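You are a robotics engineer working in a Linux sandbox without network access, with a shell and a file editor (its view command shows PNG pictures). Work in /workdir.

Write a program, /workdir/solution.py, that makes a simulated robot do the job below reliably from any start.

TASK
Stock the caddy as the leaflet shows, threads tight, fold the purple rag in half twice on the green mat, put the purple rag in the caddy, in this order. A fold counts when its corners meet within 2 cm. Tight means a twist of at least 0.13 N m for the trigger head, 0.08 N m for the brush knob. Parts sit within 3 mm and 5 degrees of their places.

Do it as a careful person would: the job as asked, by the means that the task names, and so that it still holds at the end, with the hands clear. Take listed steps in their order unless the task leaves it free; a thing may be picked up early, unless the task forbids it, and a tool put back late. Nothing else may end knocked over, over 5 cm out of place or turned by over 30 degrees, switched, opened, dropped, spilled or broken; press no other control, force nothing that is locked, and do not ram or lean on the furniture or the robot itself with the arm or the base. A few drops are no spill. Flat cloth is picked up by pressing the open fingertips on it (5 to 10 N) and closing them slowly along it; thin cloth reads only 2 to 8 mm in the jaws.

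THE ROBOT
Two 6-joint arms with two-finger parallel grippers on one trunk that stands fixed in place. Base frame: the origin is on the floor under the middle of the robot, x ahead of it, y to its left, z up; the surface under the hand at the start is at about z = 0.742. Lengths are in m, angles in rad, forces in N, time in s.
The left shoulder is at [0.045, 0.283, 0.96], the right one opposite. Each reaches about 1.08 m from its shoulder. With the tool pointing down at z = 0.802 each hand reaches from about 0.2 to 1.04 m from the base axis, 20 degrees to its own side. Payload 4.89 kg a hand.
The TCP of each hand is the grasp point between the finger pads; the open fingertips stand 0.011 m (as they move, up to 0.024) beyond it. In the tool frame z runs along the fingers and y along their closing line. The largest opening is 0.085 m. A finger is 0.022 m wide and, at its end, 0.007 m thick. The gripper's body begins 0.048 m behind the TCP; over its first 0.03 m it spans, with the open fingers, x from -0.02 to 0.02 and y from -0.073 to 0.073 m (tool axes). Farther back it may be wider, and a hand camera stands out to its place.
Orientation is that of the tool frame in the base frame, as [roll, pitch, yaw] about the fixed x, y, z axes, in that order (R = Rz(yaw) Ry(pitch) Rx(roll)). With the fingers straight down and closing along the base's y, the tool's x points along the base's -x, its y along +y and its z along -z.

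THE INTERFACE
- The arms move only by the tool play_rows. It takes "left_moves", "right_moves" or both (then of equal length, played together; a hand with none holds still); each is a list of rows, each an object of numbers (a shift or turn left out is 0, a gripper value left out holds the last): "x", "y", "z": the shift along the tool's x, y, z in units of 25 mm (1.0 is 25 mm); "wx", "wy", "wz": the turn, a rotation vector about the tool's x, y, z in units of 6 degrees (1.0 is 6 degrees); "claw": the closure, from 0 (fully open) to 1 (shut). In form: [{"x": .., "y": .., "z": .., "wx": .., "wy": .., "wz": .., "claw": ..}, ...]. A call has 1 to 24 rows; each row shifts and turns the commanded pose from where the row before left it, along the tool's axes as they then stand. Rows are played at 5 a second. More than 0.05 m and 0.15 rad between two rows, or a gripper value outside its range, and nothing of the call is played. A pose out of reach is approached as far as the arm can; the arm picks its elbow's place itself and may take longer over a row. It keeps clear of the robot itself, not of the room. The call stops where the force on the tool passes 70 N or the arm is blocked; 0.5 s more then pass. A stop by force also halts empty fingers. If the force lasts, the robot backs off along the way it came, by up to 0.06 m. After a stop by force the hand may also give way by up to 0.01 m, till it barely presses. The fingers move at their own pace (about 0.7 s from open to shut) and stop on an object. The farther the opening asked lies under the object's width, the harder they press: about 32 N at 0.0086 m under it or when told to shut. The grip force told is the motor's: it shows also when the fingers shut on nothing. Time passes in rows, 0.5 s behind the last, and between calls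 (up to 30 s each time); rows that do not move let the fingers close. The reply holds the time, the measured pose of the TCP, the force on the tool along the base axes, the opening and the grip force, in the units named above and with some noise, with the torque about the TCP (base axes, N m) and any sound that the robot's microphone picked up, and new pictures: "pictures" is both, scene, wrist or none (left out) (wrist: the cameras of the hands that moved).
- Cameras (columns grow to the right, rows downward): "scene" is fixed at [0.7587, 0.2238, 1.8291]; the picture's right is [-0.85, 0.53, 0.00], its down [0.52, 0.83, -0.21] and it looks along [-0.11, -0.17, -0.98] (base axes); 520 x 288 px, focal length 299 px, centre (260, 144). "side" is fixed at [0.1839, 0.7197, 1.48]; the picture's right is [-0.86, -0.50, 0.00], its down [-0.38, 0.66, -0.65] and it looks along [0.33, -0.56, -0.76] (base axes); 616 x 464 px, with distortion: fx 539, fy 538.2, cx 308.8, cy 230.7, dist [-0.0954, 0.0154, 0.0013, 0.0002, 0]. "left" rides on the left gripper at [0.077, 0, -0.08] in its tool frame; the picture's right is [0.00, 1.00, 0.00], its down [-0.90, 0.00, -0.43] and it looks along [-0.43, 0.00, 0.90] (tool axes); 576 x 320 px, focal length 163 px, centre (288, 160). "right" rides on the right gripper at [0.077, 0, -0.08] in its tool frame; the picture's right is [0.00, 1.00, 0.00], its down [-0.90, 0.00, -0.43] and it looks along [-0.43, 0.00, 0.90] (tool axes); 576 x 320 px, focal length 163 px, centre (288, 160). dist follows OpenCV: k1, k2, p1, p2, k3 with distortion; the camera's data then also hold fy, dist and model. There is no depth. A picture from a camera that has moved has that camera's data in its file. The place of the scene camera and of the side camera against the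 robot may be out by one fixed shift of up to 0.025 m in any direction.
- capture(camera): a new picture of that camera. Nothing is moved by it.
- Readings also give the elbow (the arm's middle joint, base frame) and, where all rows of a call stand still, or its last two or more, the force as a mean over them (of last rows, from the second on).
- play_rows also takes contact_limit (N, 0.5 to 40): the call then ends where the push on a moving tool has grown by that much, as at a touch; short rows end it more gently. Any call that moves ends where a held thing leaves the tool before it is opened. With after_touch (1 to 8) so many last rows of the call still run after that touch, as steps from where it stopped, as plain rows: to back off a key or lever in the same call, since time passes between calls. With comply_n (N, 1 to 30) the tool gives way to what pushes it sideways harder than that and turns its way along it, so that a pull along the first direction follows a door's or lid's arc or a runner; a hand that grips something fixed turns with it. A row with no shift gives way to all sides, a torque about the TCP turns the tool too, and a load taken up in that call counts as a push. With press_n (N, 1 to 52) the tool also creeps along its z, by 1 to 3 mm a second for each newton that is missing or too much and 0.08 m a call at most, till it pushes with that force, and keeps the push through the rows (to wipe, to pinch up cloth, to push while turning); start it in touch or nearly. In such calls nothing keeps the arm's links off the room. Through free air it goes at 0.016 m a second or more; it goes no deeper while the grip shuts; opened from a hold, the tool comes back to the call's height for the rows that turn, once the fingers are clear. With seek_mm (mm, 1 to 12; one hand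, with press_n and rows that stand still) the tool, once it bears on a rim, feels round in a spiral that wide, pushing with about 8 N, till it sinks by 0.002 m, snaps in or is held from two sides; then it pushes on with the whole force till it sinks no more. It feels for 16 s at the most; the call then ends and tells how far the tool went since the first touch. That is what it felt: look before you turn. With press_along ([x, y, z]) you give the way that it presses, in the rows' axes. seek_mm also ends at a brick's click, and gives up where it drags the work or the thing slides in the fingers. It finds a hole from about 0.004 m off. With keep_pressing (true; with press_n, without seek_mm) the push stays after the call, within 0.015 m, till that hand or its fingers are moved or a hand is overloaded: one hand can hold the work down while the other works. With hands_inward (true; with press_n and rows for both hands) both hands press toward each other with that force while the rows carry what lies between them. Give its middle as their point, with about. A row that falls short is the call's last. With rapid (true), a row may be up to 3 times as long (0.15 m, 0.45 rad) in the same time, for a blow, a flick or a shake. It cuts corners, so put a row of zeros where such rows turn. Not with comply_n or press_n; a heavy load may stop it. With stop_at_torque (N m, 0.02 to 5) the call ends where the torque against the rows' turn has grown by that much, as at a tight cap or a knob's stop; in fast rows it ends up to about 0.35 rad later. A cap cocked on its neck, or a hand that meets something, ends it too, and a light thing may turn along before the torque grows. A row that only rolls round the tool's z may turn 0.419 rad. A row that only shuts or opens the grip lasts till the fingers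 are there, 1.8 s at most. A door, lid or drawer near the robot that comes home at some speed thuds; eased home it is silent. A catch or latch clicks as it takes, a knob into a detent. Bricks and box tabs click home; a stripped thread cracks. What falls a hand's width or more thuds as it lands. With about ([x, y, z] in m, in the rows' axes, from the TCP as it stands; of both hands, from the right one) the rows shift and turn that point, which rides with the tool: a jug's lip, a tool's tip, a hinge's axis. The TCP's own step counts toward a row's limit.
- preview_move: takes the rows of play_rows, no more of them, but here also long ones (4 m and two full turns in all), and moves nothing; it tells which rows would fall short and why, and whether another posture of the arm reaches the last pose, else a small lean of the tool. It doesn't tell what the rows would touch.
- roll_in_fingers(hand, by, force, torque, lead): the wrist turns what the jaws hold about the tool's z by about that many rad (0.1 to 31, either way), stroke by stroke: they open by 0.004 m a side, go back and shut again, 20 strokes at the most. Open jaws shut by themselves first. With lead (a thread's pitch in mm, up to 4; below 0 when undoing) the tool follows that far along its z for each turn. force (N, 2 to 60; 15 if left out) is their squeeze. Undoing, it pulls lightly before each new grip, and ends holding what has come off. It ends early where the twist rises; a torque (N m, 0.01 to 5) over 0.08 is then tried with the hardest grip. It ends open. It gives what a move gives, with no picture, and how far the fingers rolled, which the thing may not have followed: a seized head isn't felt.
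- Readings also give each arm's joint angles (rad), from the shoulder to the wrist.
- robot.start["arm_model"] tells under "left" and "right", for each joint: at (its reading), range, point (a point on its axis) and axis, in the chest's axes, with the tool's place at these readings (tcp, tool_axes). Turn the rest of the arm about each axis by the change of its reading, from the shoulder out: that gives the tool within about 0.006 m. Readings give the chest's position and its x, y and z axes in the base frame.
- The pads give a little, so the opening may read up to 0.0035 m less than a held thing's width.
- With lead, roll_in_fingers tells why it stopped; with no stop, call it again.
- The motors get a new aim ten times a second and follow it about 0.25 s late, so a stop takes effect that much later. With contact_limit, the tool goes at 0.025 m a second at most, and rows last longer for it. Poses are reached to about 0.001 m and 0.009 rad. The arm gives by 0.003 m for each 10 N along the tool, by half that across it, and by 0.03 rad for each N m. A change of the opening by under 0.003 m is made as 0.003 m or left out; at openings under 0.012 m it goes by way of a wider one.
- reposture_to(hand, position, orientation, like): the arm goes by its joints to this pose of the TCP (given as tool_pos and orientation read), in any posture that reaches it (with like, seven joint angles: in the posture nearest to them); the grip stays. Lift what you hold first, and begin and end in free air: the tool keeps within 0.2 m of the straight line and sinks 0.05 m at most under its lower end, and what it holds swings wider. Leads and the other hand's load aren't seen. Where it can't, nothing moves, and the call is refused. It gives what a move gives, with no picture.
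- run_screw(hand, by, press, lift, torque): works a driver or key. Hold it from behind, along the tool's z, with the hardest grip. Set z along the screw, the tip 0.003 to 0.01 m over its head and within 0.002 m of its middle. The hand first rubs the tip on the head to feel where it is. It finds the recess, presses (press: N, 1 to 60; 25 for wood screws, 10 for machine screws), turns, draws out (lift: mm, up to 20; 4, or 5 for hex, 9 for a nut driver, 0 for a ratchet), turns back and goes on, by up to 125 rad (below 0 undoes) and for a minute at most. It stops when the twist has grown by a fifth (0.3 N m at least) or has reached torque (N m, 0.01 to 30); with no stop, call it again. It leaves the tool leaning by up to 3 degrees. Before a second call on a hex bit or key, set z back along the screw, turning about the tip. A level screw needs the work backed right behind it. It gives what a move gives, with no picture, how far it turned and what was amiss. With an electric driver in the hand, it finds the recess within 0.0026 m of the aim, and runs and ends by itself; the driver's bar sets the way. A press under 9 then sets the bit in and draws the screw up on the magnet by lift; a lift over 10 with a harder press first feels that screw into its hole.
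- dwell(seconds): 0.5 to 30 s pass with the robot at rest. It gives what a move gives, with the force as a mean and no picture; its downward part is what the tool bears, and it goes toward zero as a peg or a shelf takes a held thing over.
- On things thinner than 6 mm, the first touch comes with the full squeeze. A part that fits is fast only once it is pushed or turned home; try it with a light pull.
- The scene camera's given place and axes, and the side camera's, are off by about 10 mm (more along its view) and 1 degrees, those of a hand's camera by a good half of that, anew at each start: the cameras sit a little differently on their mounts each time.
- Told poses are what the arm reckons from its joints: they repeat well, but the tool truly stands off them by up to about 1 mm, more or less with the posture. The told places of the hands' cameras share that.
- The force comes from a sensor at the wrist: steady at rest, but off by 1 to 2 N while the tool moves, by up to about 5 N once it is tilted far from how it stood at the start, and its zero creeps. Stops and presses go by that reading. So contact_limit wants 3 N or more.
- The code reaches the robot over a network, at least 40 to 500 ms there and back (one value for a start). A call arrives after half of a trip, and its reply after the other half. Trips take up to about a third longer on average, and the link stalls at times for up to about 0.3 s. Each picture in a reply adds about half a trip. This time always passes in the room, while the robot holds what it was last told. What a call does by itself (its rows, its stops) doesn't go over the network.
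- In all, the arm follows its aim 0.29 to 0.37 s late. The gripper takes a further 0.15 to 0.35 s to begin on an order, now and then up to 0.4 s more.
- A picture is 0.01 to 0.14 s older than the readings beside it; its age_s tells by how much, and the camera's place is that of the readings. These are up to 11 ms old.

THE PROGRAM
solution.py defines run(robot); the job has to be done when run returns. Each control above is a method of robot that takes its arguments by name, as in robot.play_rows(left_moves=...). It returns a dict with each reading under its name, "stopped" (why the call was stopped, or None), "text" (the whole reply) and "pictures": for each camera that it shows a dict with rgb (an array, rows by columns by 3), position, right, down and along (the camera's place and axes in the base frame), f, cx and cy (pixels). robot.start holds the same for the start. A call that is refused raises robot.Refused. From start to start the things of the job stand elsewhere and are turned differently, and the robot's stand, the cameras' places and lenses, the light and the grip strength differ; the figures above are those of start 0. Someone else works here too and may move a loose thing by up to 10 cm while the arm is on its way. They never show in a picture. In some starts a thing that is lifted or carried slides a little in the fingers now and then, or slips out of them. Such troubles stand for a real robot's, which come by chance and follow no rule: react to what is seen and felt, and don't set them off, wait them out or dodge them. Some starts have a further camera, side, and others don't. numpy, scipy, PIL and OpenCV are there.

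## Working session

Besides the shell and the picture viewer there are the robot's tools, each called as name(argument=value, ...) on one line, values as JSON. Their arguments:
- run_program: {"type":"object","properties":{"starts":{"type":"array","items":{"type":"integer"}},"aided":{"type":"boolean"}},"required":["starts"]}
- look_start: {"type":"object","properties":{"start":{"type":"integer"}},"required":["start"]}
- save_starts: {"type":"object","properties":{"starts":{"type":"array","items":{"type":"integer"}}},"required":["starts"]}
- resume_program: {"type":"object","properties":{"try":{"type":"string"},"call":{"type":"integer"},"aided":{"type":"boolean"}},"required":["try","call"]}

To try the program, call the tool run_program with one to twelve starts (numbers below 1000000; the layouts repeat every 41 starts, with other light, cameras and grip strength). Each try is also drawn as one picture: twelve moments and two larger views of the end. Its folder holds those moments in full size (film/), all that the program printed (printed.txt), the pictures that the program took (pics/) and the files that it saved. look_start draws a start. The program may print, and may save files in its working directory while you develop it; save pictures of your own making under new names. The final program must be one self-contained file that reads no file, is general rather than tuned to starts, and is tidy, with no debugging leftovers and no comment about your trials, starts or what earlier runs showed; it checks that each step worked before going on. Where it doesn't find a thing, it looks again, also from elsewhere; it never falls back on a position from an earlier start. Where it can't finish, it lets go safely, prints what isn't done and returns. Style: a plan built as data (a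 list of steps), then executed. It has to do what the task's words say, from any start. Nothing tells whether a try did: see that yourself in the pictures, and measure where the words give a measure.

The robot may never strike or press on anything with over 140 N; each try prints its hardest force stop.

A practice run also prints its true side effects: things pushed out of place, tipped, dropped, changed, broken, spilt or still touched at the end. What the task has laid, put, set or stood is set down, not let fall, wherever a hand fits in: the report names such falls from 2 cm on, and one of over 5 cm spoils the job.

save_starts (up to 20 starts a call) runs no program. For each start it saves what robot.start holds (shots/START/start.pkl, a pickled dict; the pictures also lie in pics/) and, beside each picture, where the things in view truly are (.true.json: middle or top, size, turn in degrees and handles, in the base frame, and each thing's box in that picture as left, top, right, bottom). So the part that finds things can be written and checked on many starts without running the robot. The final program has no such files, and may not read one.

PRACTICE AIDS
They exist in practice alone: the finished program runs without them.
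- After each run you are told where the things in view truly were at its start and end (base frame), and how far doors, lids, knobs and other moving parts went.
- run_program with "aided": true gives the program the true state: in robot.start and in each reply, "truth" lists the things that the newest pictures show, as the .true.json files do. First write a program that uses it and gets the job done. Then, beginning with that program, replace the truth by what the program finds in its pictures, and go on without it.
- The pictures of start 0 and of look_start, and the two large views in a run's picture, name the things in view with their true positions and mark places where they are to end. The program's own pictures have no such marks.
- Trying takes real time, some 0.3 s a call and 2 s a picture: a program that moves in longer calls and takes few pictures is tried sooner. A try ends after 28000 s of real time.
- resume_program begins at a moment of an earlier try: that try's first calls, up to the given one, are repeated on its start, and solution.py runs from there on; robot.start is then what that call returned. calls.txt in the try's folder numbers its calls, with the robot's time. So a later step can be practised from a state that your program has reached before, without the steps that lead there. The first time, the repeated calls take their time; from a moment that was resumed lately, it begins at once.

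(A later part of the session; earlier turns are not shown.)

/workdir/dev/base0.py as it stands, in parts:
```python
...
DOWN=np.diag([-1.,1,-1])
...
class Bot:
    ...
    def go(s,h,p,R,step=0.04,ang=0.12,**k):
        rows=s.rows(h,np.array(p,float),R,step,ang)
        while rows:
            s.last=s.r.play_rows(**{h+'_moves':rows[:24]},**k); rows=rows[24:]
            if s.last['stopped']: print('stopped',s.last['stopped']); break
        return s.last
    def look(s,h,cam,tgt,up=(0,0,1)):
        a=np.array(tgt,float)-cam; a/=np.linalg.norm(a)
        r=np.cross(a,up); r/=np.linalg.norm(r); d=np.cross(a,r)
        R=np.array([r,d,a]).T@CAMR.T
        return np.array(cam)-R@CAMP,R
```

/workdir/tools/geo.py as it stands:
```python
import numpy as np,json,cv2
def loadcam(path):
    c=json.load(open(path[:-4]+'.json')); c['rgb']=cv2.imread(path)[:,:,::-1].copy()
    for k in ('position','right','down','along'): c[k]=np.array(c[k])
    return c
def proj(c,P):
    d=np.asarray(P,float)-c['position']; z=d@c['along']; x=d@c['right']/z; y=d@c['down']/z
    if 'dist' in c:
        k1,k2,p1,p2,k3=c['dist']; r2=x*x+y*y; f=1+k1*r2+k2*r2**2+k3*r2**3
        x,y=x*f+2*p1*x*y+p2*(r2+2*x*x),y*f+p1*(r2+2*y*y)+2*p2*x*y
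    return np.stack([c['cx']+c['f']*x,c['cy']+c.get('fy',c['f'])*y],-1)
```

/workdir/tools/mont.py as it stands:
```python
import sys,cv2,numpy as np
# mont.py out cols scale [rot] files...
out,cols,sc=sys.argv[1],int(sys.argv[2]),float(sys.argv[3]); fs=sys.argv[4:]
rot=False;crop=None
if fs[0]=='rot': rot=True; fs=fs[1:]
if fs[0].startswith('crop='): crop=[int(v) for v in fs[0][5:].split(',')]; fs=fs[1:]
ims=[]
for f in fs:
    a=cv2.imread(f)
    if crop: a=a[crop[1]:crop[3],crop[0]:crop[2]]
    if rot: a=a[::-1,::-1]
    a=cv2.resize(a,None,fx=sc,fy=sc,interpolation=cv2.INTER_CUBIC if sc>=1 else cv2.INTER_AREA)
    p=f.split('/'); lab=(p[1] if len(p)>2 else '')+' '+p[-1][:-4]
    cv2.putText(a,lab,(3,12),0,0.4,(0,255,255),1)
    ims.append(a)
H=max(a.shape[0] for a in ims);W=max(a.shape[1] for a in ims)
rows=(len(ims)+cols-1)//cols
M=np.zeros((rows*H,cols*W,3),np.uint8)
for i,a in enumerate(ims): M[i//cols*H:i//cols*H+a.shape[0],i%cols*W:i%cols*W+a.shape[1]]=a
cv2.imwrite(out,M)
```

View /workdir/view/a.png

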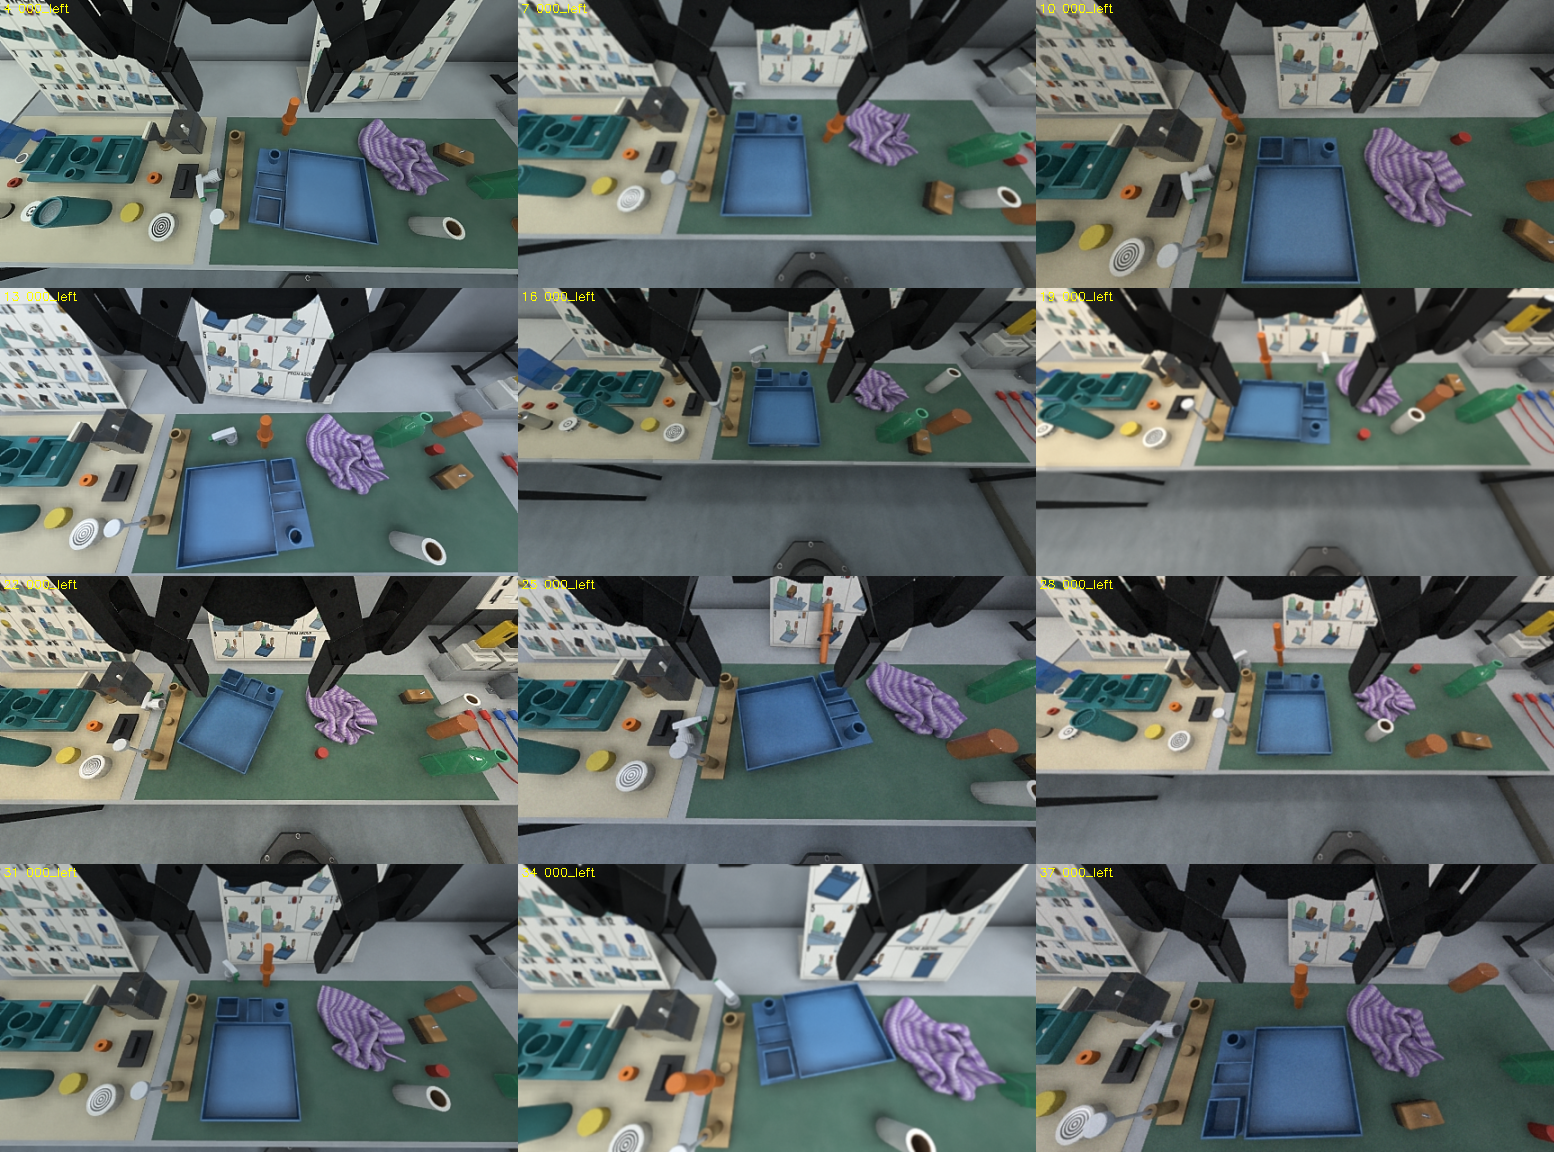

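```bash
cd /workdir; cat > dev/e3.py <<'E'
def run(robot):
    b=Bot(robot); h='right'; t0=time.time()
    def pr(tag):
        L=b.last; print(tag,L[h+'_tool_pos'],L[h+'_orientation'],'F',L[h+'_contact_force'],'w',L[h+'_width'],L[h+'_grip_force'],L['stopped'],'t',L['clock'],round(time.time()-t0,1))
    def play(rows,**k):
        b.last=robot.play_rows(right_moves=rows,**k)
    b.go(h,[0.46,-0.27,0.85],DOWN); pr('go')
    for i in range(3): play([{'x':0}]); pr('zero')
    for i in range(4): play([{'y':0.008}]); pr('+0.2mm')
    for i in range(3): play([{'y':-0.04}]); pr('-1mm')
    for i in range(3): play([{'wz':0.05}]); pr('0.005rad')
    for i in range(2): play([{'wx':0.05}]); pr('0.005rad')
    play([{'wx':-0.1,'wz':-0.15}])
    for claw in (0,0.3,0.55,0.8,1):
        play([{'claw':claw}]); pr('claw%.2f'%claw)
        b.go(h,[0.46,-0.27,0.775],DOWN)
        play([{'z':0.2}]*8,contact_limit=4); pr(' touch')
        play([{'z':0}]*2); pr(' rest')
        robot.capture(camera=h)
        play([{'z':-0.8}]); pr(' up20')
    print(b.last['text'])
    play([{'claw':0.4}])
    b.go(h,[0.46,-0.27,0.95],DOWN)
    b.go('left',[0.5,0.4,1.05],DOWN)
    p,R=b.look(h,np.array([0.62,-0.02,1.0]),[0.64,-0.02,0.75],up=(-1,0,0)); b.go(h,p,R); robot.capture(camera=h)
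    c=np.array([0.755,0.005])
    b.go(h,[*c,0.85],DOWN); robot.capture(camera=h); pr('over')
    play([{'z':0.4}]*12,contact_limit=5); pr('touch')
    play([{'claw':0.4+0.6*i/8} for i in range(1,9)]+[{'claw':1}]*2,press_n=7,pictures='wrist'); pr('pinch')
    b.go(h,[0.72,0.0,0.95],DOWN,pictures='both'); pr('lift')
    b.go(h,[0.62,-0.02,1.25],DOWN,pictures='both'); pr('lift')
    p,R=b.look('left',np.array([0.62,0.33,1.15]),[0.62,-0.02,1.02],up=(0,0,-1)); b.go('left',p,R)
    b.last=robot.dwell(seconds=2); pr('dwell')
    r=robot.capture(camera='left'); print([t for t in r['truth'] if 'rag' in t['name']])
    robot.capture(camera='side')
E
cat dev/base0.py dev/e3.py > solution.py
```

```text
(no output)
```

run_program(starts=[0], aided=true)

```text
start 0: the program ran to its end; ended at 91 s after 62 calls; force stops 0; side effects: ck rag is still touched; picture: runs/006_start0/film.png
truly, at the start (base frame, m): square bottle middle [0.778, -0.383, 0.806], turned 91.0 degrees; dip tube middle [0.5, 0.45, 0.814], turned -90.0 degrees; seat brush middle [0.528, -0.175, 0.765], turned 142.0 degrees; roller handle middle [0.628, 0.392, 0.818], turned 167.0 degrees; lint roll middle [0.482, -0.044, 0.78], turned 25.0 degrees; roll cover middle [0.648, -0.262, 0.78], turned -99.0 degrees; trigger head middle [0.778, 0.413, 0.775], turned 27.0 degrees; brush knob middle [0.545, -0.349, 0.755], turned 1.0 degrees; purple rag middle [0.649, -0.018, 0.761], its own corners [[0.621, -0.012, 0.744], [0.586, -0.099, 0.78], [0.615, -0.125, 0.744], [0.764, 0.009, 0.744]], 37% lying open; green mat top [0.6, 0.04, 0.742], turned 90.0 degrees; caddy top [0.522, 0.233, 0.747], turned 83.0 degrees; caddy middle [0.564, 0.228, 0.766], turned -97.0 degrees; torch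 middle [0.824, -0.5, 0.883], turned -90.0 degrees; red plug middle [0.634, -0.471, 0.747], turned 90.0 degrees; red plug middle [0.634, -0.517, 0.747], turned 90.0 degrees; red lead middle [0.519, -0.494, 0.743]
truly, at the end (base frame, m): square bottle middle [0.778, -0.383, 0.806], turned 91.0 degrees; dip tube middle [0.5, 0.45, 0.814], turned -90.0 degrees; seat brush middle [0.528, -0.175, 0.765], turned 142.0 degrees; roller handle middle [0.628, 0.392, 0.818], turned 167.0 degrees; lint roll middle [0.482, -0.044, 0.78], turned 25.0 degrees; roll cover middle [0.648, -0.262, 0.78], turned -99.0 degrees; trigger head middle [0.778, 0.413, 0.775], turned 27.0 degrees; brush knob middle [0.545, -0.349, 0.755], turned 1.0 degrees; purple rag middle [0.598, -0.021, 1.085], its own corners [[0.645, -0.015, 0.998], [0.547, -0.039, 0.906], [0.614, -0.001, 1.026], [0.652, -0.032, 1.214]], 18% lying open; green mat top [0.6, 0.04, 0.742], turned 90.0 degrees; caddy top [0.522, 0.233, 0.747], turned 83.0 degrees; caddy middle [0.564, 0.228, 0.766], turned -97.0 degrees
59] [3.141, 0.002, 3.142] F [-0.1, -0.9, 0.0] w 0.0172 0.1 None t 48.0 31.1
claw1.00 [0.46, -0.2695, 0.786] [3.141, 0.002, 3.142] F [0.3, -0.4, 0.1] w 0.0 23.4 None t 49.8 32.1
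 touch [0.4598, -0.2706, 0.766] [3.141, 0.0, 3.142] F [0.4, 0.9, 0.5] w 0.0 23.5 stopped in row 5 (right hand): the force on the tool changed by as much as was asked; the commanded pose now lies on the row's line, as far along as the tool got t 52.5 34.2
 rest [0.4597, -0.2706, 0.766] [3.141, 0.0, 3.142] F [-0.2, 0.4, 0.1] w 0.0 23.2 None t 53.8 35.2
 up20 [0.4601, -0.2708, 0.7857] [3.141, 0.002, 3.142] F [-0.1, 0.0, -0.2] w 0.0 23.2 None t 55.2 36.8
clock: 55.2
left_tool_pos: [0.5086, 0.2347, 1.053]
left_orientation: [-3.141, 0.0, 3.141]
left_contact_force: [-0.1, -0.1, 0.0]
left_moment: [0.01, -0.03, 0.0]
left_width: 0.0851
left_grip_force: 0.0
left_joint angles: [0.112, -0.035, 0.0, 1.836, 1.801, 1.571, 0.112]
left_elbow: [0.045, 0.4149, 1.3848]
right_tool_pos: [0.4601, -0.2708, 0.7857]
right_orientation: [3.141, 0.002, 3.142]
right_contact_force: [-0.1, 0.0, -0.2]
right_moment: [0.0, -0.01, -0.01]
right_width: 0.0
right_grip_force: 23.2
right_joint angles: [0.038, 0.271, 0.0, 2.361, 2.634, 1.571, 0.038]
right_elbow: [0.173, -0.409, 1.3701]
right joints allow a turn about the tool's z of: [2.967, -2.967]
chest position: [-0.0002, -0.0001, 0.96]
chest axes: [[1.0, 0.0, 0.0001], [0.0, 1.0, 0.0], [-0.0001, 0.0, 1.0]]
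over [0.7552, 0.0052, 0.8499] [3.14, -0.003, 3.142] F [-0.3, 0.2, 0.4] w 0.0512 0.0 None t 65.8 45.4
touch [0.7555, 0.0059, 0.7671] [3.136, -0.002, 3.141] F [-0.6, -0.6, 3.0] w 0.0515 0.6 stopped in row 10 (right hand): the force on the tool changed by as much as was asked; the commanded pose now lies on the row's line, as far along as the tool got t 70.7 52.2
pinch [0.7557, 0.0069, 0.7704] [3.13, 0.005, 3.138] F [1.3, 2.6, 7.3] w 0.0079 6.5 None t 78.8 75.1
lift [0.7204, -0.0001, 0.9462] [-3.135, -0.01, -3.136] F [0.5, -0.2, -0.3] w 0.004 31.8 None t 80.8 81.1
lift [0.6207, -0.0198, 1.2502] [-3.14, -0.002, -3.141] F [0.3, -0.1, -0.7] w 0.004 32.2 None t 83.7 89.5
dwell [0.6206, -0.0198, 1.2506] [-3.14, -0.002, -3.141] F [0.7, -0.3, -0.1] w 0.004 31.6 None t 90.6 104.0
[{'name': 'purple rag', 'centre': [0.598, -0.02, 1.085], 'corners': [[0.541, 0.035, 0.966], [0.569, -0.09, 0.973], [0.647, -0.08, 1.031], [0.64, 0.05, 1.0]], 'top_z': 1.242, 'own_corners': [[0.645, -0.014, 0.998], [0.546, -0.038, 0.906], [0.613, 0.001, 1.026], [0.652, -0.032, 1.214]], 'lies_open': 0.18}]
```

```bash
cd /workdir; head -36 runs/006_start0/printed.txt | cut -c1-130 | sed 's/stopped in row/stop/'; ls runs/006_start0/pics/*.png | xargs -n1 basename | tr '\n' ' '
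```

```text
go [0.46, -0.27, 0.8503] [3.14, 0.002, -3.142] F [0.0, -0.4, 0.5] w 0.0851 0.1 None t 2.2 1.2
zero [0.4601, -0.2699, 0.8504] [3.141, 0.0, -3.142] F [0.3, -0.5, 0.8] w 0.0851 0.1 None t 3.3 1.8
zero [0.46, -0.2699, 0.8504] [3.141, 0.0, -3.142] F [-0.1, -0.4, 0.6] w 0.0851 0.1 None t 4.4 2.4
zero [0.4601, -0.2699, 0.8504] [3.141, 0.0, -3.142] F [0.0, -0.6, 0.3] w 0.0851 0.1 None t 5.5 3.0
+0.2mm [0.4601, -0.2699, 0.8504] [3.141, 0.0, -3.142] F [0.1, -0.5, 0.5] w 0.0851 0.1 None t 6.6 3.9
+0.2mm [0.4601, -0.2699, 0.8504] [3.141, 0.0, -3.142] F [0.0, -0.6, 0.4] w 0.0851 0.1 None t 7.7 4.5
+0.2mm [0.4601, -0.2699, 0.8504] [3.141, 0.0, -3.142] F [0.1, -0.5, 0.4] w 0.0851 0.1 None t 8.8 5.1
+0.2mm [0.46, -0.2699, 0.8504] [3.141, 0.0, -3.142] F [0.1, -0.7, 0.5] w 0.0851 0.0 None t 9.9 5.7
-1mm [0.4601, -0.2699, 0.8504] [3.141, 0.0, -3.142] F [-0.1, -0.5, 0.5] w 0.0851 0.0 None t 11.0 6.3
-1mm [0.4602, -0.2714, 0.8505] [3.141, 0.0, -3.142] F [0.1, 0.2, 0.0] w 0.0851 0.0 None t 12.1 7.0
-1mm [0.4597, -0.272, 0.8494] [3.141, 0.0, -3.142] F [0.2, -0.1, 0.1] w 0.0851 0.1 None t 13.2 7.6
0.005rad [0.4598, -0.272, 0.8494] [3.141, 0.0, -3.142] F [0.1, 0.0, -0.3] w 0.0851 0.1 None t 14.3 8.3
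0.005rad [0.4598, -0.272, 0.8494] [3.141, 0.0, 3.133] F [-0.1, 0.1, -0.1] w 0.0851 0.0 None t 15.4 8.9
0.005rad [0.4598, -0.272, 0.8494] [3.141, 0.0, 3.124] F [0.1, -0.2, 0.1] w 0.0851 0.0 None t 16.5 9.5
0.005rad [0.4598, -0.272, 0.8494] [3.141, 0.0, 3.124] F [0.0, 0.2, 0.1] w 0.0851 0.0 None t 17.6 10.5
0.005rad [0.4601, -0.2719, 0.8496] [-3.135, -0.003, 3.124] F [0.2, -0.1, 0.0] w 0.0851 0.0 None t 18.7 11.1
claw0.00 [0.46, -0.272, 0.8496] [3.141, 0.0, 3.142] F [0.0, -0.4, 0.0] w 0.0851 0.1 None t 20.9 12.3
 touch [0.4594, -0.2704, 0.7527] [3.141, 0.0, 3.142] F [1.0, 0.9, 1.2] w 0.0851 0.6 stop 7 (right hand): the force on th
 rest [0.4593, -0.2704, 0.7527] [3.141, 0.0, 3.142] F [0.8, 0.1, 0.7] w 0.0851 0.3 None t 25.6 16.0
 up20 [0.4592, -0.2703, 0.7725] [3.141, 0.0, 3.142] F [-0.2, 0.1, -0.1] w 0.0851 0.1 None t 27.1 17.4
claw0.30 [0.4593, -0.2703, 0.7725] [3.141, 0.0, 3.142] F [0.1, -0.1, -0.4] w 0.0591 0.0 None t 28.6 18.2
 touch [0.4607, -0.2703, 0.7609] [3.141, 0.0, 3.142] F [0.5, 0.1, 1.2] w 0.0591 0.0 stop 5 (right hand): the force on th
 rest [0.4607, -0.2703, 0.7609] [3.141, 0.0, 3.142] F [0.1, -0.3, 0.9] w 0.0591 0.4 None t 32.7 20.7
 up20 [0.4606, -0.2705, 0.7807] [3.141, 0.0, 3.142] F [-0.2, 0.3, -0.1] w 0.0591 0.1 None t 34.2 21.9
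claw0.55 [0.4607, -0.2705, 0.7808] [3.141, 0.0, 3.142] F [0.4, 0.2, -0.4] w 0.0383 0.1 None t 35.7 22.9
 touch [0.4596, -0.2698, 0.7647] [3.141, 0.0, 3.142] F [0.0, 0.8, 0.5] w 0.0383 0.2 stop 4 (right hand): the force on th
 rest [0.4596, -0.2697, 0.7647] [3.141, 0.0, 3.142] F [-0.2, 0.1, 0.7] w 0.0383 0.1 None t 39.7 25.2
 up20 [0.4596, -0.2697, 0.7844] [3.141, 0.0, 3.142] F [0.2, 0.3, -0.1] w 0.0383 0.0 None t 41.1 26.6
claw0.80 [0.4598, -0.2698, 0.7845] [3.141, 0.0, 3.142] F [0.0, 0.5, -0.6] w 0.0172 0.1 None t 42.6 27.4
 touch [0.4598, -0.2696, 0.7663] [3.141, 0.0, 3.142] F [0.2, 0.3, 0.7] w 0.0172 0.0 stop 4 (right hand): the force on th
 rest [0.4598, -0.2696, 0.7663] [3.141, 0.0, 3.142] F [0.5, 0.1, 0.9] w 0.0172 0.1 None t 46.6 29.9
 up20 [0.4599, -0.2695, 0.7859] [3.141, 0.002, 3.142] F [-0.1, -0.9, 0.0] w 0.0172 0.1 None t 48.0 31.1
claw1.00 [0.46, -0.2695, 0.786] [3.141, 0.002, 3.142] F [0.3, -0.4, 0.1] w 0.0 23.4 None t 49.8 32.1
 touch [0.4598, -0.2706, 0.766] [3.141, 0.0, 3.142] F [0.4, 0.9, 0.5] w 0.0 23.5 stop 5 (right hand): the force on the t
 rest [0.4597, -0.2706, 0.766] [3.141, 0.0, 3.142] F [-0.2, 0.4, 0.1] w 0.0 23.2 None t 53.8 35.2
 up20 [0.4601, -0.2708, 0.7857] [3.141, 0.002, 3.142] F [-0.1, 0.0, -0.2] w 0.0 23.2 None t 55.2 36.8
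000_left.png 000_right.png 000_scene.png 000_side.png 026_right.png 033_right.png 041_right.png 048_right.png 055_right.png 063_right.png 065_right.png 068_right.png 070_right.png 070_scene.png 071_right.png 071_scene.png 075_left.png 076_side.png 
```

```bash
cd /workdir; P=runs/006_start0/pics; python3 tools/mont.py view/a.png 3 1.0 rot crop=40,0,536,320 $P/063_right.png $P/068_right.png $P/070_right.png $P/071_right.png $P/075_left.png $P/076_side.png
```

```text
(no output)
```

View /workdir/view/a.png

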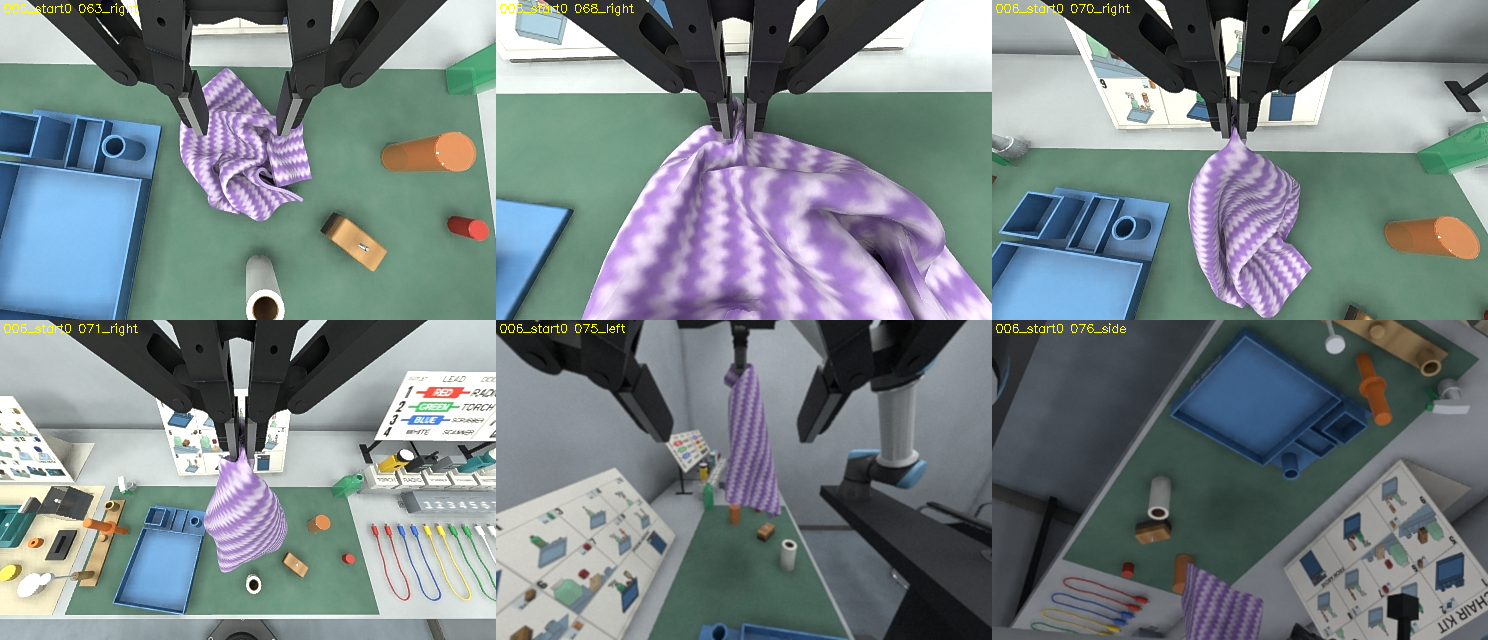

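```bash
cd /workdir; cat > tools/t1.py <<'E'
import sys,glob,re; sys.path.insert(0,'tools')
from geo import *
np.set_printoptions(precision=4,suppress=True,linewidth=200)
P=[l for l in open('runs/005_start0/printed.txt') if l.startswith(('left','right'))]
for h in ('left','right'):
    fs=sorted(glob.glob(f'runs/005_start0/pics/*{h}.png'))
    c0=loadcam(fs[0]); M=np.diag([-1.,1,-1]).T@np.array([c0['right'],c0['down'],c0['along']]).T
    for f,l in list(zip(fs[1:],[l for l in P if l.startswith(h)]))[::3]:
        p=np.array(eval(re.findall(r'\[.*?\]',l)[1])); c=loadcam(f)
        R=np.array([c['right'],c['down'],c['along']]).T@M.T
        print(h,R.T@(c['position']-p))
E
python3 tools/t1.py
```

```text
left [ 0.0783  0.0001 -0.0802]
left [ 0.0776  0.0006 -0.0807]
left [ 0.0775 -0.0002 -0.0812]
left [ 0.077  -0.0008 -0.0811]
left [ 0.0781 -0.0003 -0.0807]
left [ 0.0772  0.0011 -0.0815]
left [ 0.0778 -0.0004 -0.0812]
right [ 0.0761 -0.0002 -0.0809]
right [ 0.0763 -0.0007 -0.0805]
right [ 0.0756 -0.0004 -0.0802]
right [ 0.0762  0.0005 -0.0802]
right [ 0.0764 -0.0002 -0.0807]
right [ 0.0761 -0.0009 -0.0805]
right [ 0.076  -0.     -0.0802]
```

```bash
cd /workdir; cat > tools/ba.py <<'E'
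import sys,glob; sys.path.insert(0,'tools')
from geo import *
from scipy.spatial.transform import Rotation as Rot
from scipy.optimize import least_squares
np.set_printoptions(precision=4,suppress=True,linewidth=200)
def corrected(c,x):
    R=np.array([c['right'],c['down'],c['along']]).T; u,_,vt=np.linalg.svd(R); R=u@vt
    d=dict(c); d['position']=c['position']+R@x[:3]; R=R@Rot.from_rotvec(x[3:6]).as_matrix()
    d['right'],d['down'],d['along']=R.T; d['cx']=c['cx']-.5; d['cy']=c['cy']-.5
    return d
def rays(c,uv):
    d=((uv[:,0]-c['cx'])/c['f'])[:,None]*c['right']+((uv[:,1]-c['cy'])/c['f'])[:,None]*c['down']+c['along']
    return d/np.linalg.norm(d,axis=1)[:,None]
def calib(cs):
    sift=cv2.SIFT_create(contrastThreshold=0.02,enable_precise_upscale=True); F=[]
    for c in cs:
        g=cv2.cvtColor(c['rgb'],cv2.COLOR_RGB2GRAY); m=np.ones_like(g); m[185:,60:516]=0
        k,d=sift.detectAndCompute(g,m); F.append((np.array([q.pt for q in k]),d))
    M=[]
    for i in range(len(cs)):
        for j in range(i):
            if np.linalg.norm(cs[i]['position']-cs[j]['position'])<0.03: continue
            m=[(a.queryIdx,a.trainIdx) for a,b in cv2.BFMatcher().knnMatch(F[i][1],F[j][1],k=2) if a.distance<0.7*b.distance]
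            if len(m)>3: m=np.array(m); M.append((i,j,F[i][0][m[:,0]],F[j][0][m[:,1]]))
    def res(x):
        C=[corrected(c,x) for c in cs]; o=[]
        for i,j,a,b in M:
            ra,rb=rays(C[i],a),rays(C[j],b); t=C[j]['position']-C[i]['position']; t/=np.linalg.norm(t)
            na=np.cross(t,ra); nb=np.cross(t,rb)
            o.append((na*rb).sum(1)/np.sqrt((na**2).sum(1)+(nb**2).sum(1))*163)
        return np.concatenate(o)
    x=np.zeros(6)
    for s in (3,1,0.4): x=least_squares(res,x,loss='cauchy',f_scale=s,x_scale=0.01).x
    r=res(x); print(len(r),(abs(r)<1).mean(),np.median(abs(r)),x)
    return x
if __name__=='__main__':
  for h in ('left','right'):
    cs=[loadcam(f) for f in sorted(glob.glob(f'{sys.argv[1]}/pics/*{h}.png'))]
    np.save(f'{sys.argv[1]}/cal_{h}.npy',calib(cs)); calib(cs[::2]); calib(cs[1::2])
E
python3 tools/ba.py runs/005_start0
```

```text
2586 0.26063418406805877 16.946521595051784 [-0.006  -0.0022  0.0053 -0.0041 -0.005  -0.003 ]
629 0.1669316375198728 21.68425360422705 [-0.0129 -0.0179  0.0061 -0.0407  0.0033  0.0043]
673 0.35809806835066865 6.6362785208081085 [ 0.0221 -0.0022  0.0053 -0.0027 -0.0055 -0.0041]
934 0.32119914346895073 7.400268693226907 [-0.0032 -0.0006  0.0017 -0.0085 -0.0077 -0.0068]
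168 0.31547619047619047 8.481202931417545 [ 0.0135 -0.0262  0.013  -0.0779 -0.0526 -0.0049]
295 0.4101694915254237 2.5789011735318 [ 0.0422 -0.0001  0.001  -0.01   -0.0054 -0.0068]
```

```bash
cd /workdir; mkdir -p src; cat > src/00_head.py <<'E'
"""Stock the chair-kit caddy as its leaflet shows, then fold the rag and put it in.

The hand cameras do the seeing: they calibrate themselves on the mat and the caddy,
and every part is found by fitting its shape to the edges in several pictures.
Each grasp is planned against what was seen, and each step is checked afterwards.
"""
import itertools
import math
from dataclasses import dataclass, field

import cv2
import numpy as np
from scipy import ndimage
from scipy.spatial import ConvexHull
from scipy.spatial.transform import Rotation

SIDES = ("left", "right")
UP = np.array([0.0, 0.0, 1.0])
MM = 0.001


class Trouble(Exception):
    """A step went wrong in a way that a new attempt may put right."""


E
cat > src/10_geometry.py <<'E'
# ---------------------------------------------------------------- geometry

def unit(v):
    v = np.asarray(v, float)
    return v / np.maximum(np.linalg.norm(v, axis=-1, keepdims=True), 1e-12)


def norm(v):
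    return float(np.linalg.norm(v))


def wrap(angle, period=2 * math.pi):
    return (angle + period / 2) % period - period / 2


def turn(vector):
    """The rotation matrix of a rotation vector."""
    return cv2.Rodrigues(np.asarray(vector, float))[0]


def turn_vector(matrix):
    return Rotation.from_matrix(matrix).as_rotvec()


def yawed(angle):
    c, s = math.cos(angle), math.sin(angle)
    return np.array([[c, -s, 0.0], [s, c, 0.0], [0.0, 0.0, 1.0]])


def swing(a, b):
    """The least rotation that takes direction a to direction b."""
    axis = np.cross(a, b)
    return turn(unit(axis) * math.atan2(norm(axis), np.dot(a, b)))


def heading(angle):
    return np.array([math.cos(angle), math.sin(angle), 0.0])


def bearing(v):
    return math.atan2(v[1], v[0])


def fingers_down(yaw=0.0):
    """Tool axes with the fingers down and the camera looking toward this bearing."""
    return yawed(yaw) @ np.diag([-1.0, 1.0, -1.0])


class Pose:
    """A place and an orientation; a @ b composes, a(points) maps points."""

    def __init__(self, p=(0, 0, 0), R=None):
        self.p = np.array(p, float)
        self.R = np.eye(3) if R is None else np.array(R, float)

    def __matmul__(self, other):
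        return Pose(self(other.p), self.R @ other.R)

    def __call__(self, points):
        return np.asarray(points, float) @ self.R.T + self.p

    def local(self, points):
        return (np.asarray(points, float) - self.p) @ self.R

    def inverse(self):
        return Pose(-self.R.T @ self.p, self.R.T)

    def shifted(self, by):
        return Pose(self.p + by, self.R)

    def raised(self, by):
        return self.shifted(UP * by)

    def at_height(self, z):
        return self.raised(z - self.p[2])

    def turned(self, R, about):
        """This pose after a rotation (base axes) about a point."""
        return Pose(about + R @ (self.p - about), R @ self.R)

    @property
    def axis(self):
        return self.R[:, 2]

    @property
    def yaw(self):
        return bearing(self.R[:, 0])

    @property
    def tilt(self):
        return math.acos(np.clip(self.R[2, 2], -1, 1))


E
cat > src/20_arm.py <<'E'
# ---------------------------------------------------------------- arms

FULL_OPENING = 0.085
ROW_SHIFT, ROW_TURN = 0.025, math.radians(6)
MAX_ROWS = 24
WRIST_RANGE = 2.9
MIRROR = np.diag([1.0, -1.0, 1.0])


def finger_reach(opening):
    """How far the fingertips stand beyond the TCP at this opening."""
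    return float(np.interp(opening, [0, 0.017, 0.038, 0.059, 0.085], [0.024, 0.0243, 0.0227, 0.0189, 0.0107]))


class Kinematics:
    """The elbow-up posture of one arm, with lengths taken from the robot's own model."""

    def __init__(self, start, side):
        model = start["arm_model"][side]
        self.flip = np.eye(3) if side == "left" else MIRROR
        point = (np.array(model["point"]) + start["chest position"]) @ self.flip
        tcp = (np.array(model["tcp"]) + start["chest position"]) @ self.flip
        across = np.array(model["axis"][1]) @ self.flip
        along_wrist = np.array(model["axis"][5]) @ self.flip

        def in_plane(v):
            return norm(v - across * (v @ across))

        centre = point[5] + along_wrist * ((point[6] - point[5]) @ along_wrist)
        self.base = point[0]
        self.upper, self.fore = in_plane(point[3] - point[1]), in_plane(point[4] - point[3])
        self.link, self.hand = in_plane(centre - point[4]), norm(tcp - centre)
        self.offset = abs((centre - self.base) @ across)

    def solve(self, pose):
        """(reach to spare, wrist roll, wrist bend, points along the arm) for a TCP pose."""
        z, x = self.flip @ pose.R[:, 2], self.flip @ pose.R[:, 0]
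        centre = self.flip @ pose.p - self.hand * z
        v = centre - self.base
        pan = -bearing(v) - math.asin(min(1.0, self.offset / math.hypot(v[0], v[1])))
        across, out = np.array([math.sin(pan), math.cos(pan), 0.0]), heading(-pan)
        link = unit(np.cross(z, across))
        wrist = v - self.link * link
        r, h = wrist @ out, wrist[2]
        span = math.hypot(r, h)
        cosine = (self.upper ** 2 + span ** 2 - self.fore ** 2) / (2 * self.upper * span)
        rise = math.atan2(h, r) + math.acos(np.clip(cosine, -1, 1))
        elbow = self.base + self.upper * (math.cos(rise) * out + math.sin(rise) * UP)
        roll = math.atan2(np.cross(-link, x) @ -z, -link @ x)
        points = np.array([elbow, self.base + r * out + h * UP, self.base + wrist, centre]) @ self.flip
        spare = min(self.upper + self.fore - span, span - 0.2)
        return spare, roll, math.asin(np.clip(z @ across, -1, 1)), points

    def reaches(self, pose, spare=0.006):
        left, roll, bend, _ = self.solve(pose)
        return left > spare and abs(roll) < WRIST_RANGE and abs(bend) < 1.2


class Arm:
    """One arm: its latest readings, and rows that take its tool from pose to pose."""

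    def __init__(self, body, side):
        self.body, self.side = body, side
        self.kin = Kinematics(body.robot.start, side)
        self.mount = Pose()

    def reading(self, name):
        return self.body.readings[f"{self.side}_{name}"]

    @property
    def pose(self):
        return Pose(self.reading("tool_pos"), Rotation.from_euler("xyz", self.reading("orientation")).as_matrix())

    @property
    def opening(self):
        return self.reading("width")

    @property
    def force(self):
        return np.array(self.reading("contact_force"))

    def between(self, a, b):
        """Poses from a to b as a function of 0..1, rolling the way the wrist's range allows."""
        lean = swing(a.axis, b.axis)
        lean_vector, twist = turn_vector(lean), turn_vector((lean @ a.R).T @ b.R)[2]

        def path(t, roll):
            return Pose(a.p + t * (b.p - a.p), turn(lean_vector * t) @ a.R @ yawed(roll * t))

        rolls = np.unwrap([self.kin.solve(path(t, twist))[1] for t in np.linspace(0, 1, 5)])
        if abs(rolls[-1]) > math.pi:
            twist -= math.copysign(2 * math.pi, twist)
        return (lambda t: path(t, twist)), math.hypot(norm(lean_vector), twist)

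    def rows(self, poses, start=None):
        """The rows that step through these poses."""
        rows, last = [], start or self.pose
        for pose in poses:
            step = last.inverse() @ pose
            values = [*(step.p / ROW_SHIFT), *(turn_vector(step.R) / ROW_TURN)]
            rows.append(dict(zip(("x", "y", "z", "wx", "wy", "wz"), map(float, values))))
            last = pose
        return rows

    def play(self, rows, **options):
        return self.body.play({self: rows}, **options)

    def move(self, *poses, **options):
        """Go through these poses; tells whether the arm got there without a stop."""
        return self.body.move({self: poses}, **options)

    def shift(self, by, **options):
        return self.move(self.pose.shifted(by), **options)

    def rest(self, rows=2, **options):
        return self.play([{"x": 0.0}] * rows, **options)

    def set_opening(self, opening):
        self.play([{"claw": float(np.clip(1 - opening / FULL_OPENING, 0, 1))}])


class Body:
    """Both arms, and the calls that move them."""

    def __init__(self, robot):
        self.robot, self.readings = robot, dict(robot.start)
        self.left, self.right = self.arms = [Arm(self, side) for side in SIDES]

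    def other(self, arm):
        return self.right if arm is self.left else self.left

    def call(self, name, **arguments):
        reply = getattr(self.robot, name)(**arguments)
        self.readings.update(reply)
        return reply

    def play(self, rows, **options):
        """Play the rows of one arm or of both; tells whether they all ran."""
        for first in range(0, max(map(len, rows.values())), MAX_ROWS):
            moves = {f"{arm.side}_moves": part[first:first + MAX_ROWS] for arm, part in rows.items()}
            if self.call("play_rows", **moves, **options)["stopped"]:
                return False
        return True

    def move(self, routes, step=0.045, spin=0.14, **options):
        """Take each arm through its poses, leg by leg together, by at most step and spin a row."""
        poses = {arm: [arm.pose] for arm in routes}
        for leg in range(max(map(len, routes.values()))):
            paths, count = {}, 1
            for arm, route in routes.items():
                a, b = poses[arm][-1], route[min(leg, len(route) - 1)]
                paths[arm], angle = arm.between(a, b)
                count = max(count, math.ceil(norm(b.p - a.p) / step), math.ceil(angle / spin))
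            for arm, path in paths.items():
                poses[arm] += [path((i + 1) / count) for i in range(count)]
        return self.play({arm: arm.rows(way[1:]) for arm, way in poses.items()}, **options)


E
cat > dev/e4.py <<'E'
import pickle,time
CAM=Pose([0.077,0,-0.0806],np.array([[0,1,0],[-0.9028,0,-0.43],[-0.43,0,0.9028]]).T)
def aimed(target,dist,az,el):
    az,el=np.radians([az,el])
    a=heading(az)*np.cos(el)-UP*np.sin(el); r=heading(az+np.pi/2)
    return Pose(target-dist*a,np.array([r,np.cross(a,r),a]).T)@CAM.inverse()
def run(robot):
    b=Body(robot); T={t['name']:t for t in robot.start['truth']}; t0=time.time()
    m=np.array(T['green mat']['top']); log=[]; truth=list(robot.start['truth'])
    def snap(arm,tag):
        r=robot.capture(camera=arm.side); truth.extend(r['truth'])
        log.append(dict(tag=tag,side=arm.side,pic=r['pictures'][arm.side],p=arm.pose.p,R=arm.pose.R,w=arm.opening))
    for a in b.arms:
        print(a.kin.solve(a.pose)[:3],a.reading('joint angles'))
        log.append(dict(tag='start',side=a.side,pic=robot.start['pictures'][a.side],p=a.pose.p,R=a.pose.R,w=a.opening))
    F={b.left:m+[0.03,0.33,0],b.right:m+[-0.0,-0.27,0]}
    for az,el,d,dx,dy in [(-85,52,0.42,0,0.05),(-40,75,0.38,0.06,0.0),(0,48,0.46,0,0),(0,85,0.35,0.08,0.06),(40,75,0.38,-0.04,0),(85,52,0.42,0,0.05)]:
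        P={a:[aimed(F[a]+[dx,dy*(1 if a is b.left else -1),0],d,az,el)] for a in b.arms}
        ok=b.move(P)
        for a in b.arms:
            snap(a,'survey')
            if not ok or norm(a.pose.p-P[a][0].p)>0.003: print(a.side,az,ok,a.kin.solve(P[a][0])[:3],a.pose.p,P[a][0].p)
    a=b.left
    b.move({b.right:[Pose([0.45,-0.45,1.05],fingers_down())],a:[Pose([m[0],m[1]+0.35,1.02],fingers_down())]})
    T={t['name']:t for t in truth}
    for n in ('trigger head','roller handle'):
        c=np.array(T[n]['centre'])
        if n=='roller handle' and T[n]['tilt']<5: continue
        for az,el in [(-60,62),(0,85),(60,62)]:
            P=aimed(c,0.22,az,el)
            P=aimed(c,0.22+max(0,0.935-P.p[2])/np.sin(np.radians(el)),az,el)
            if a.kin.reaches(P): a.move(P); snap(a,n)
    pickle.dump(dict(log=log,truth=truth,start={k:v for k,v in robot.start.items() if k!='pictures'}),open('log.pkl','wb'))
    print('real',time.time()-t0,time.time()%10000)
E
cat src/00* src/10* src/20* dev/e4.py > solution.py
```

```text
(no output)
```

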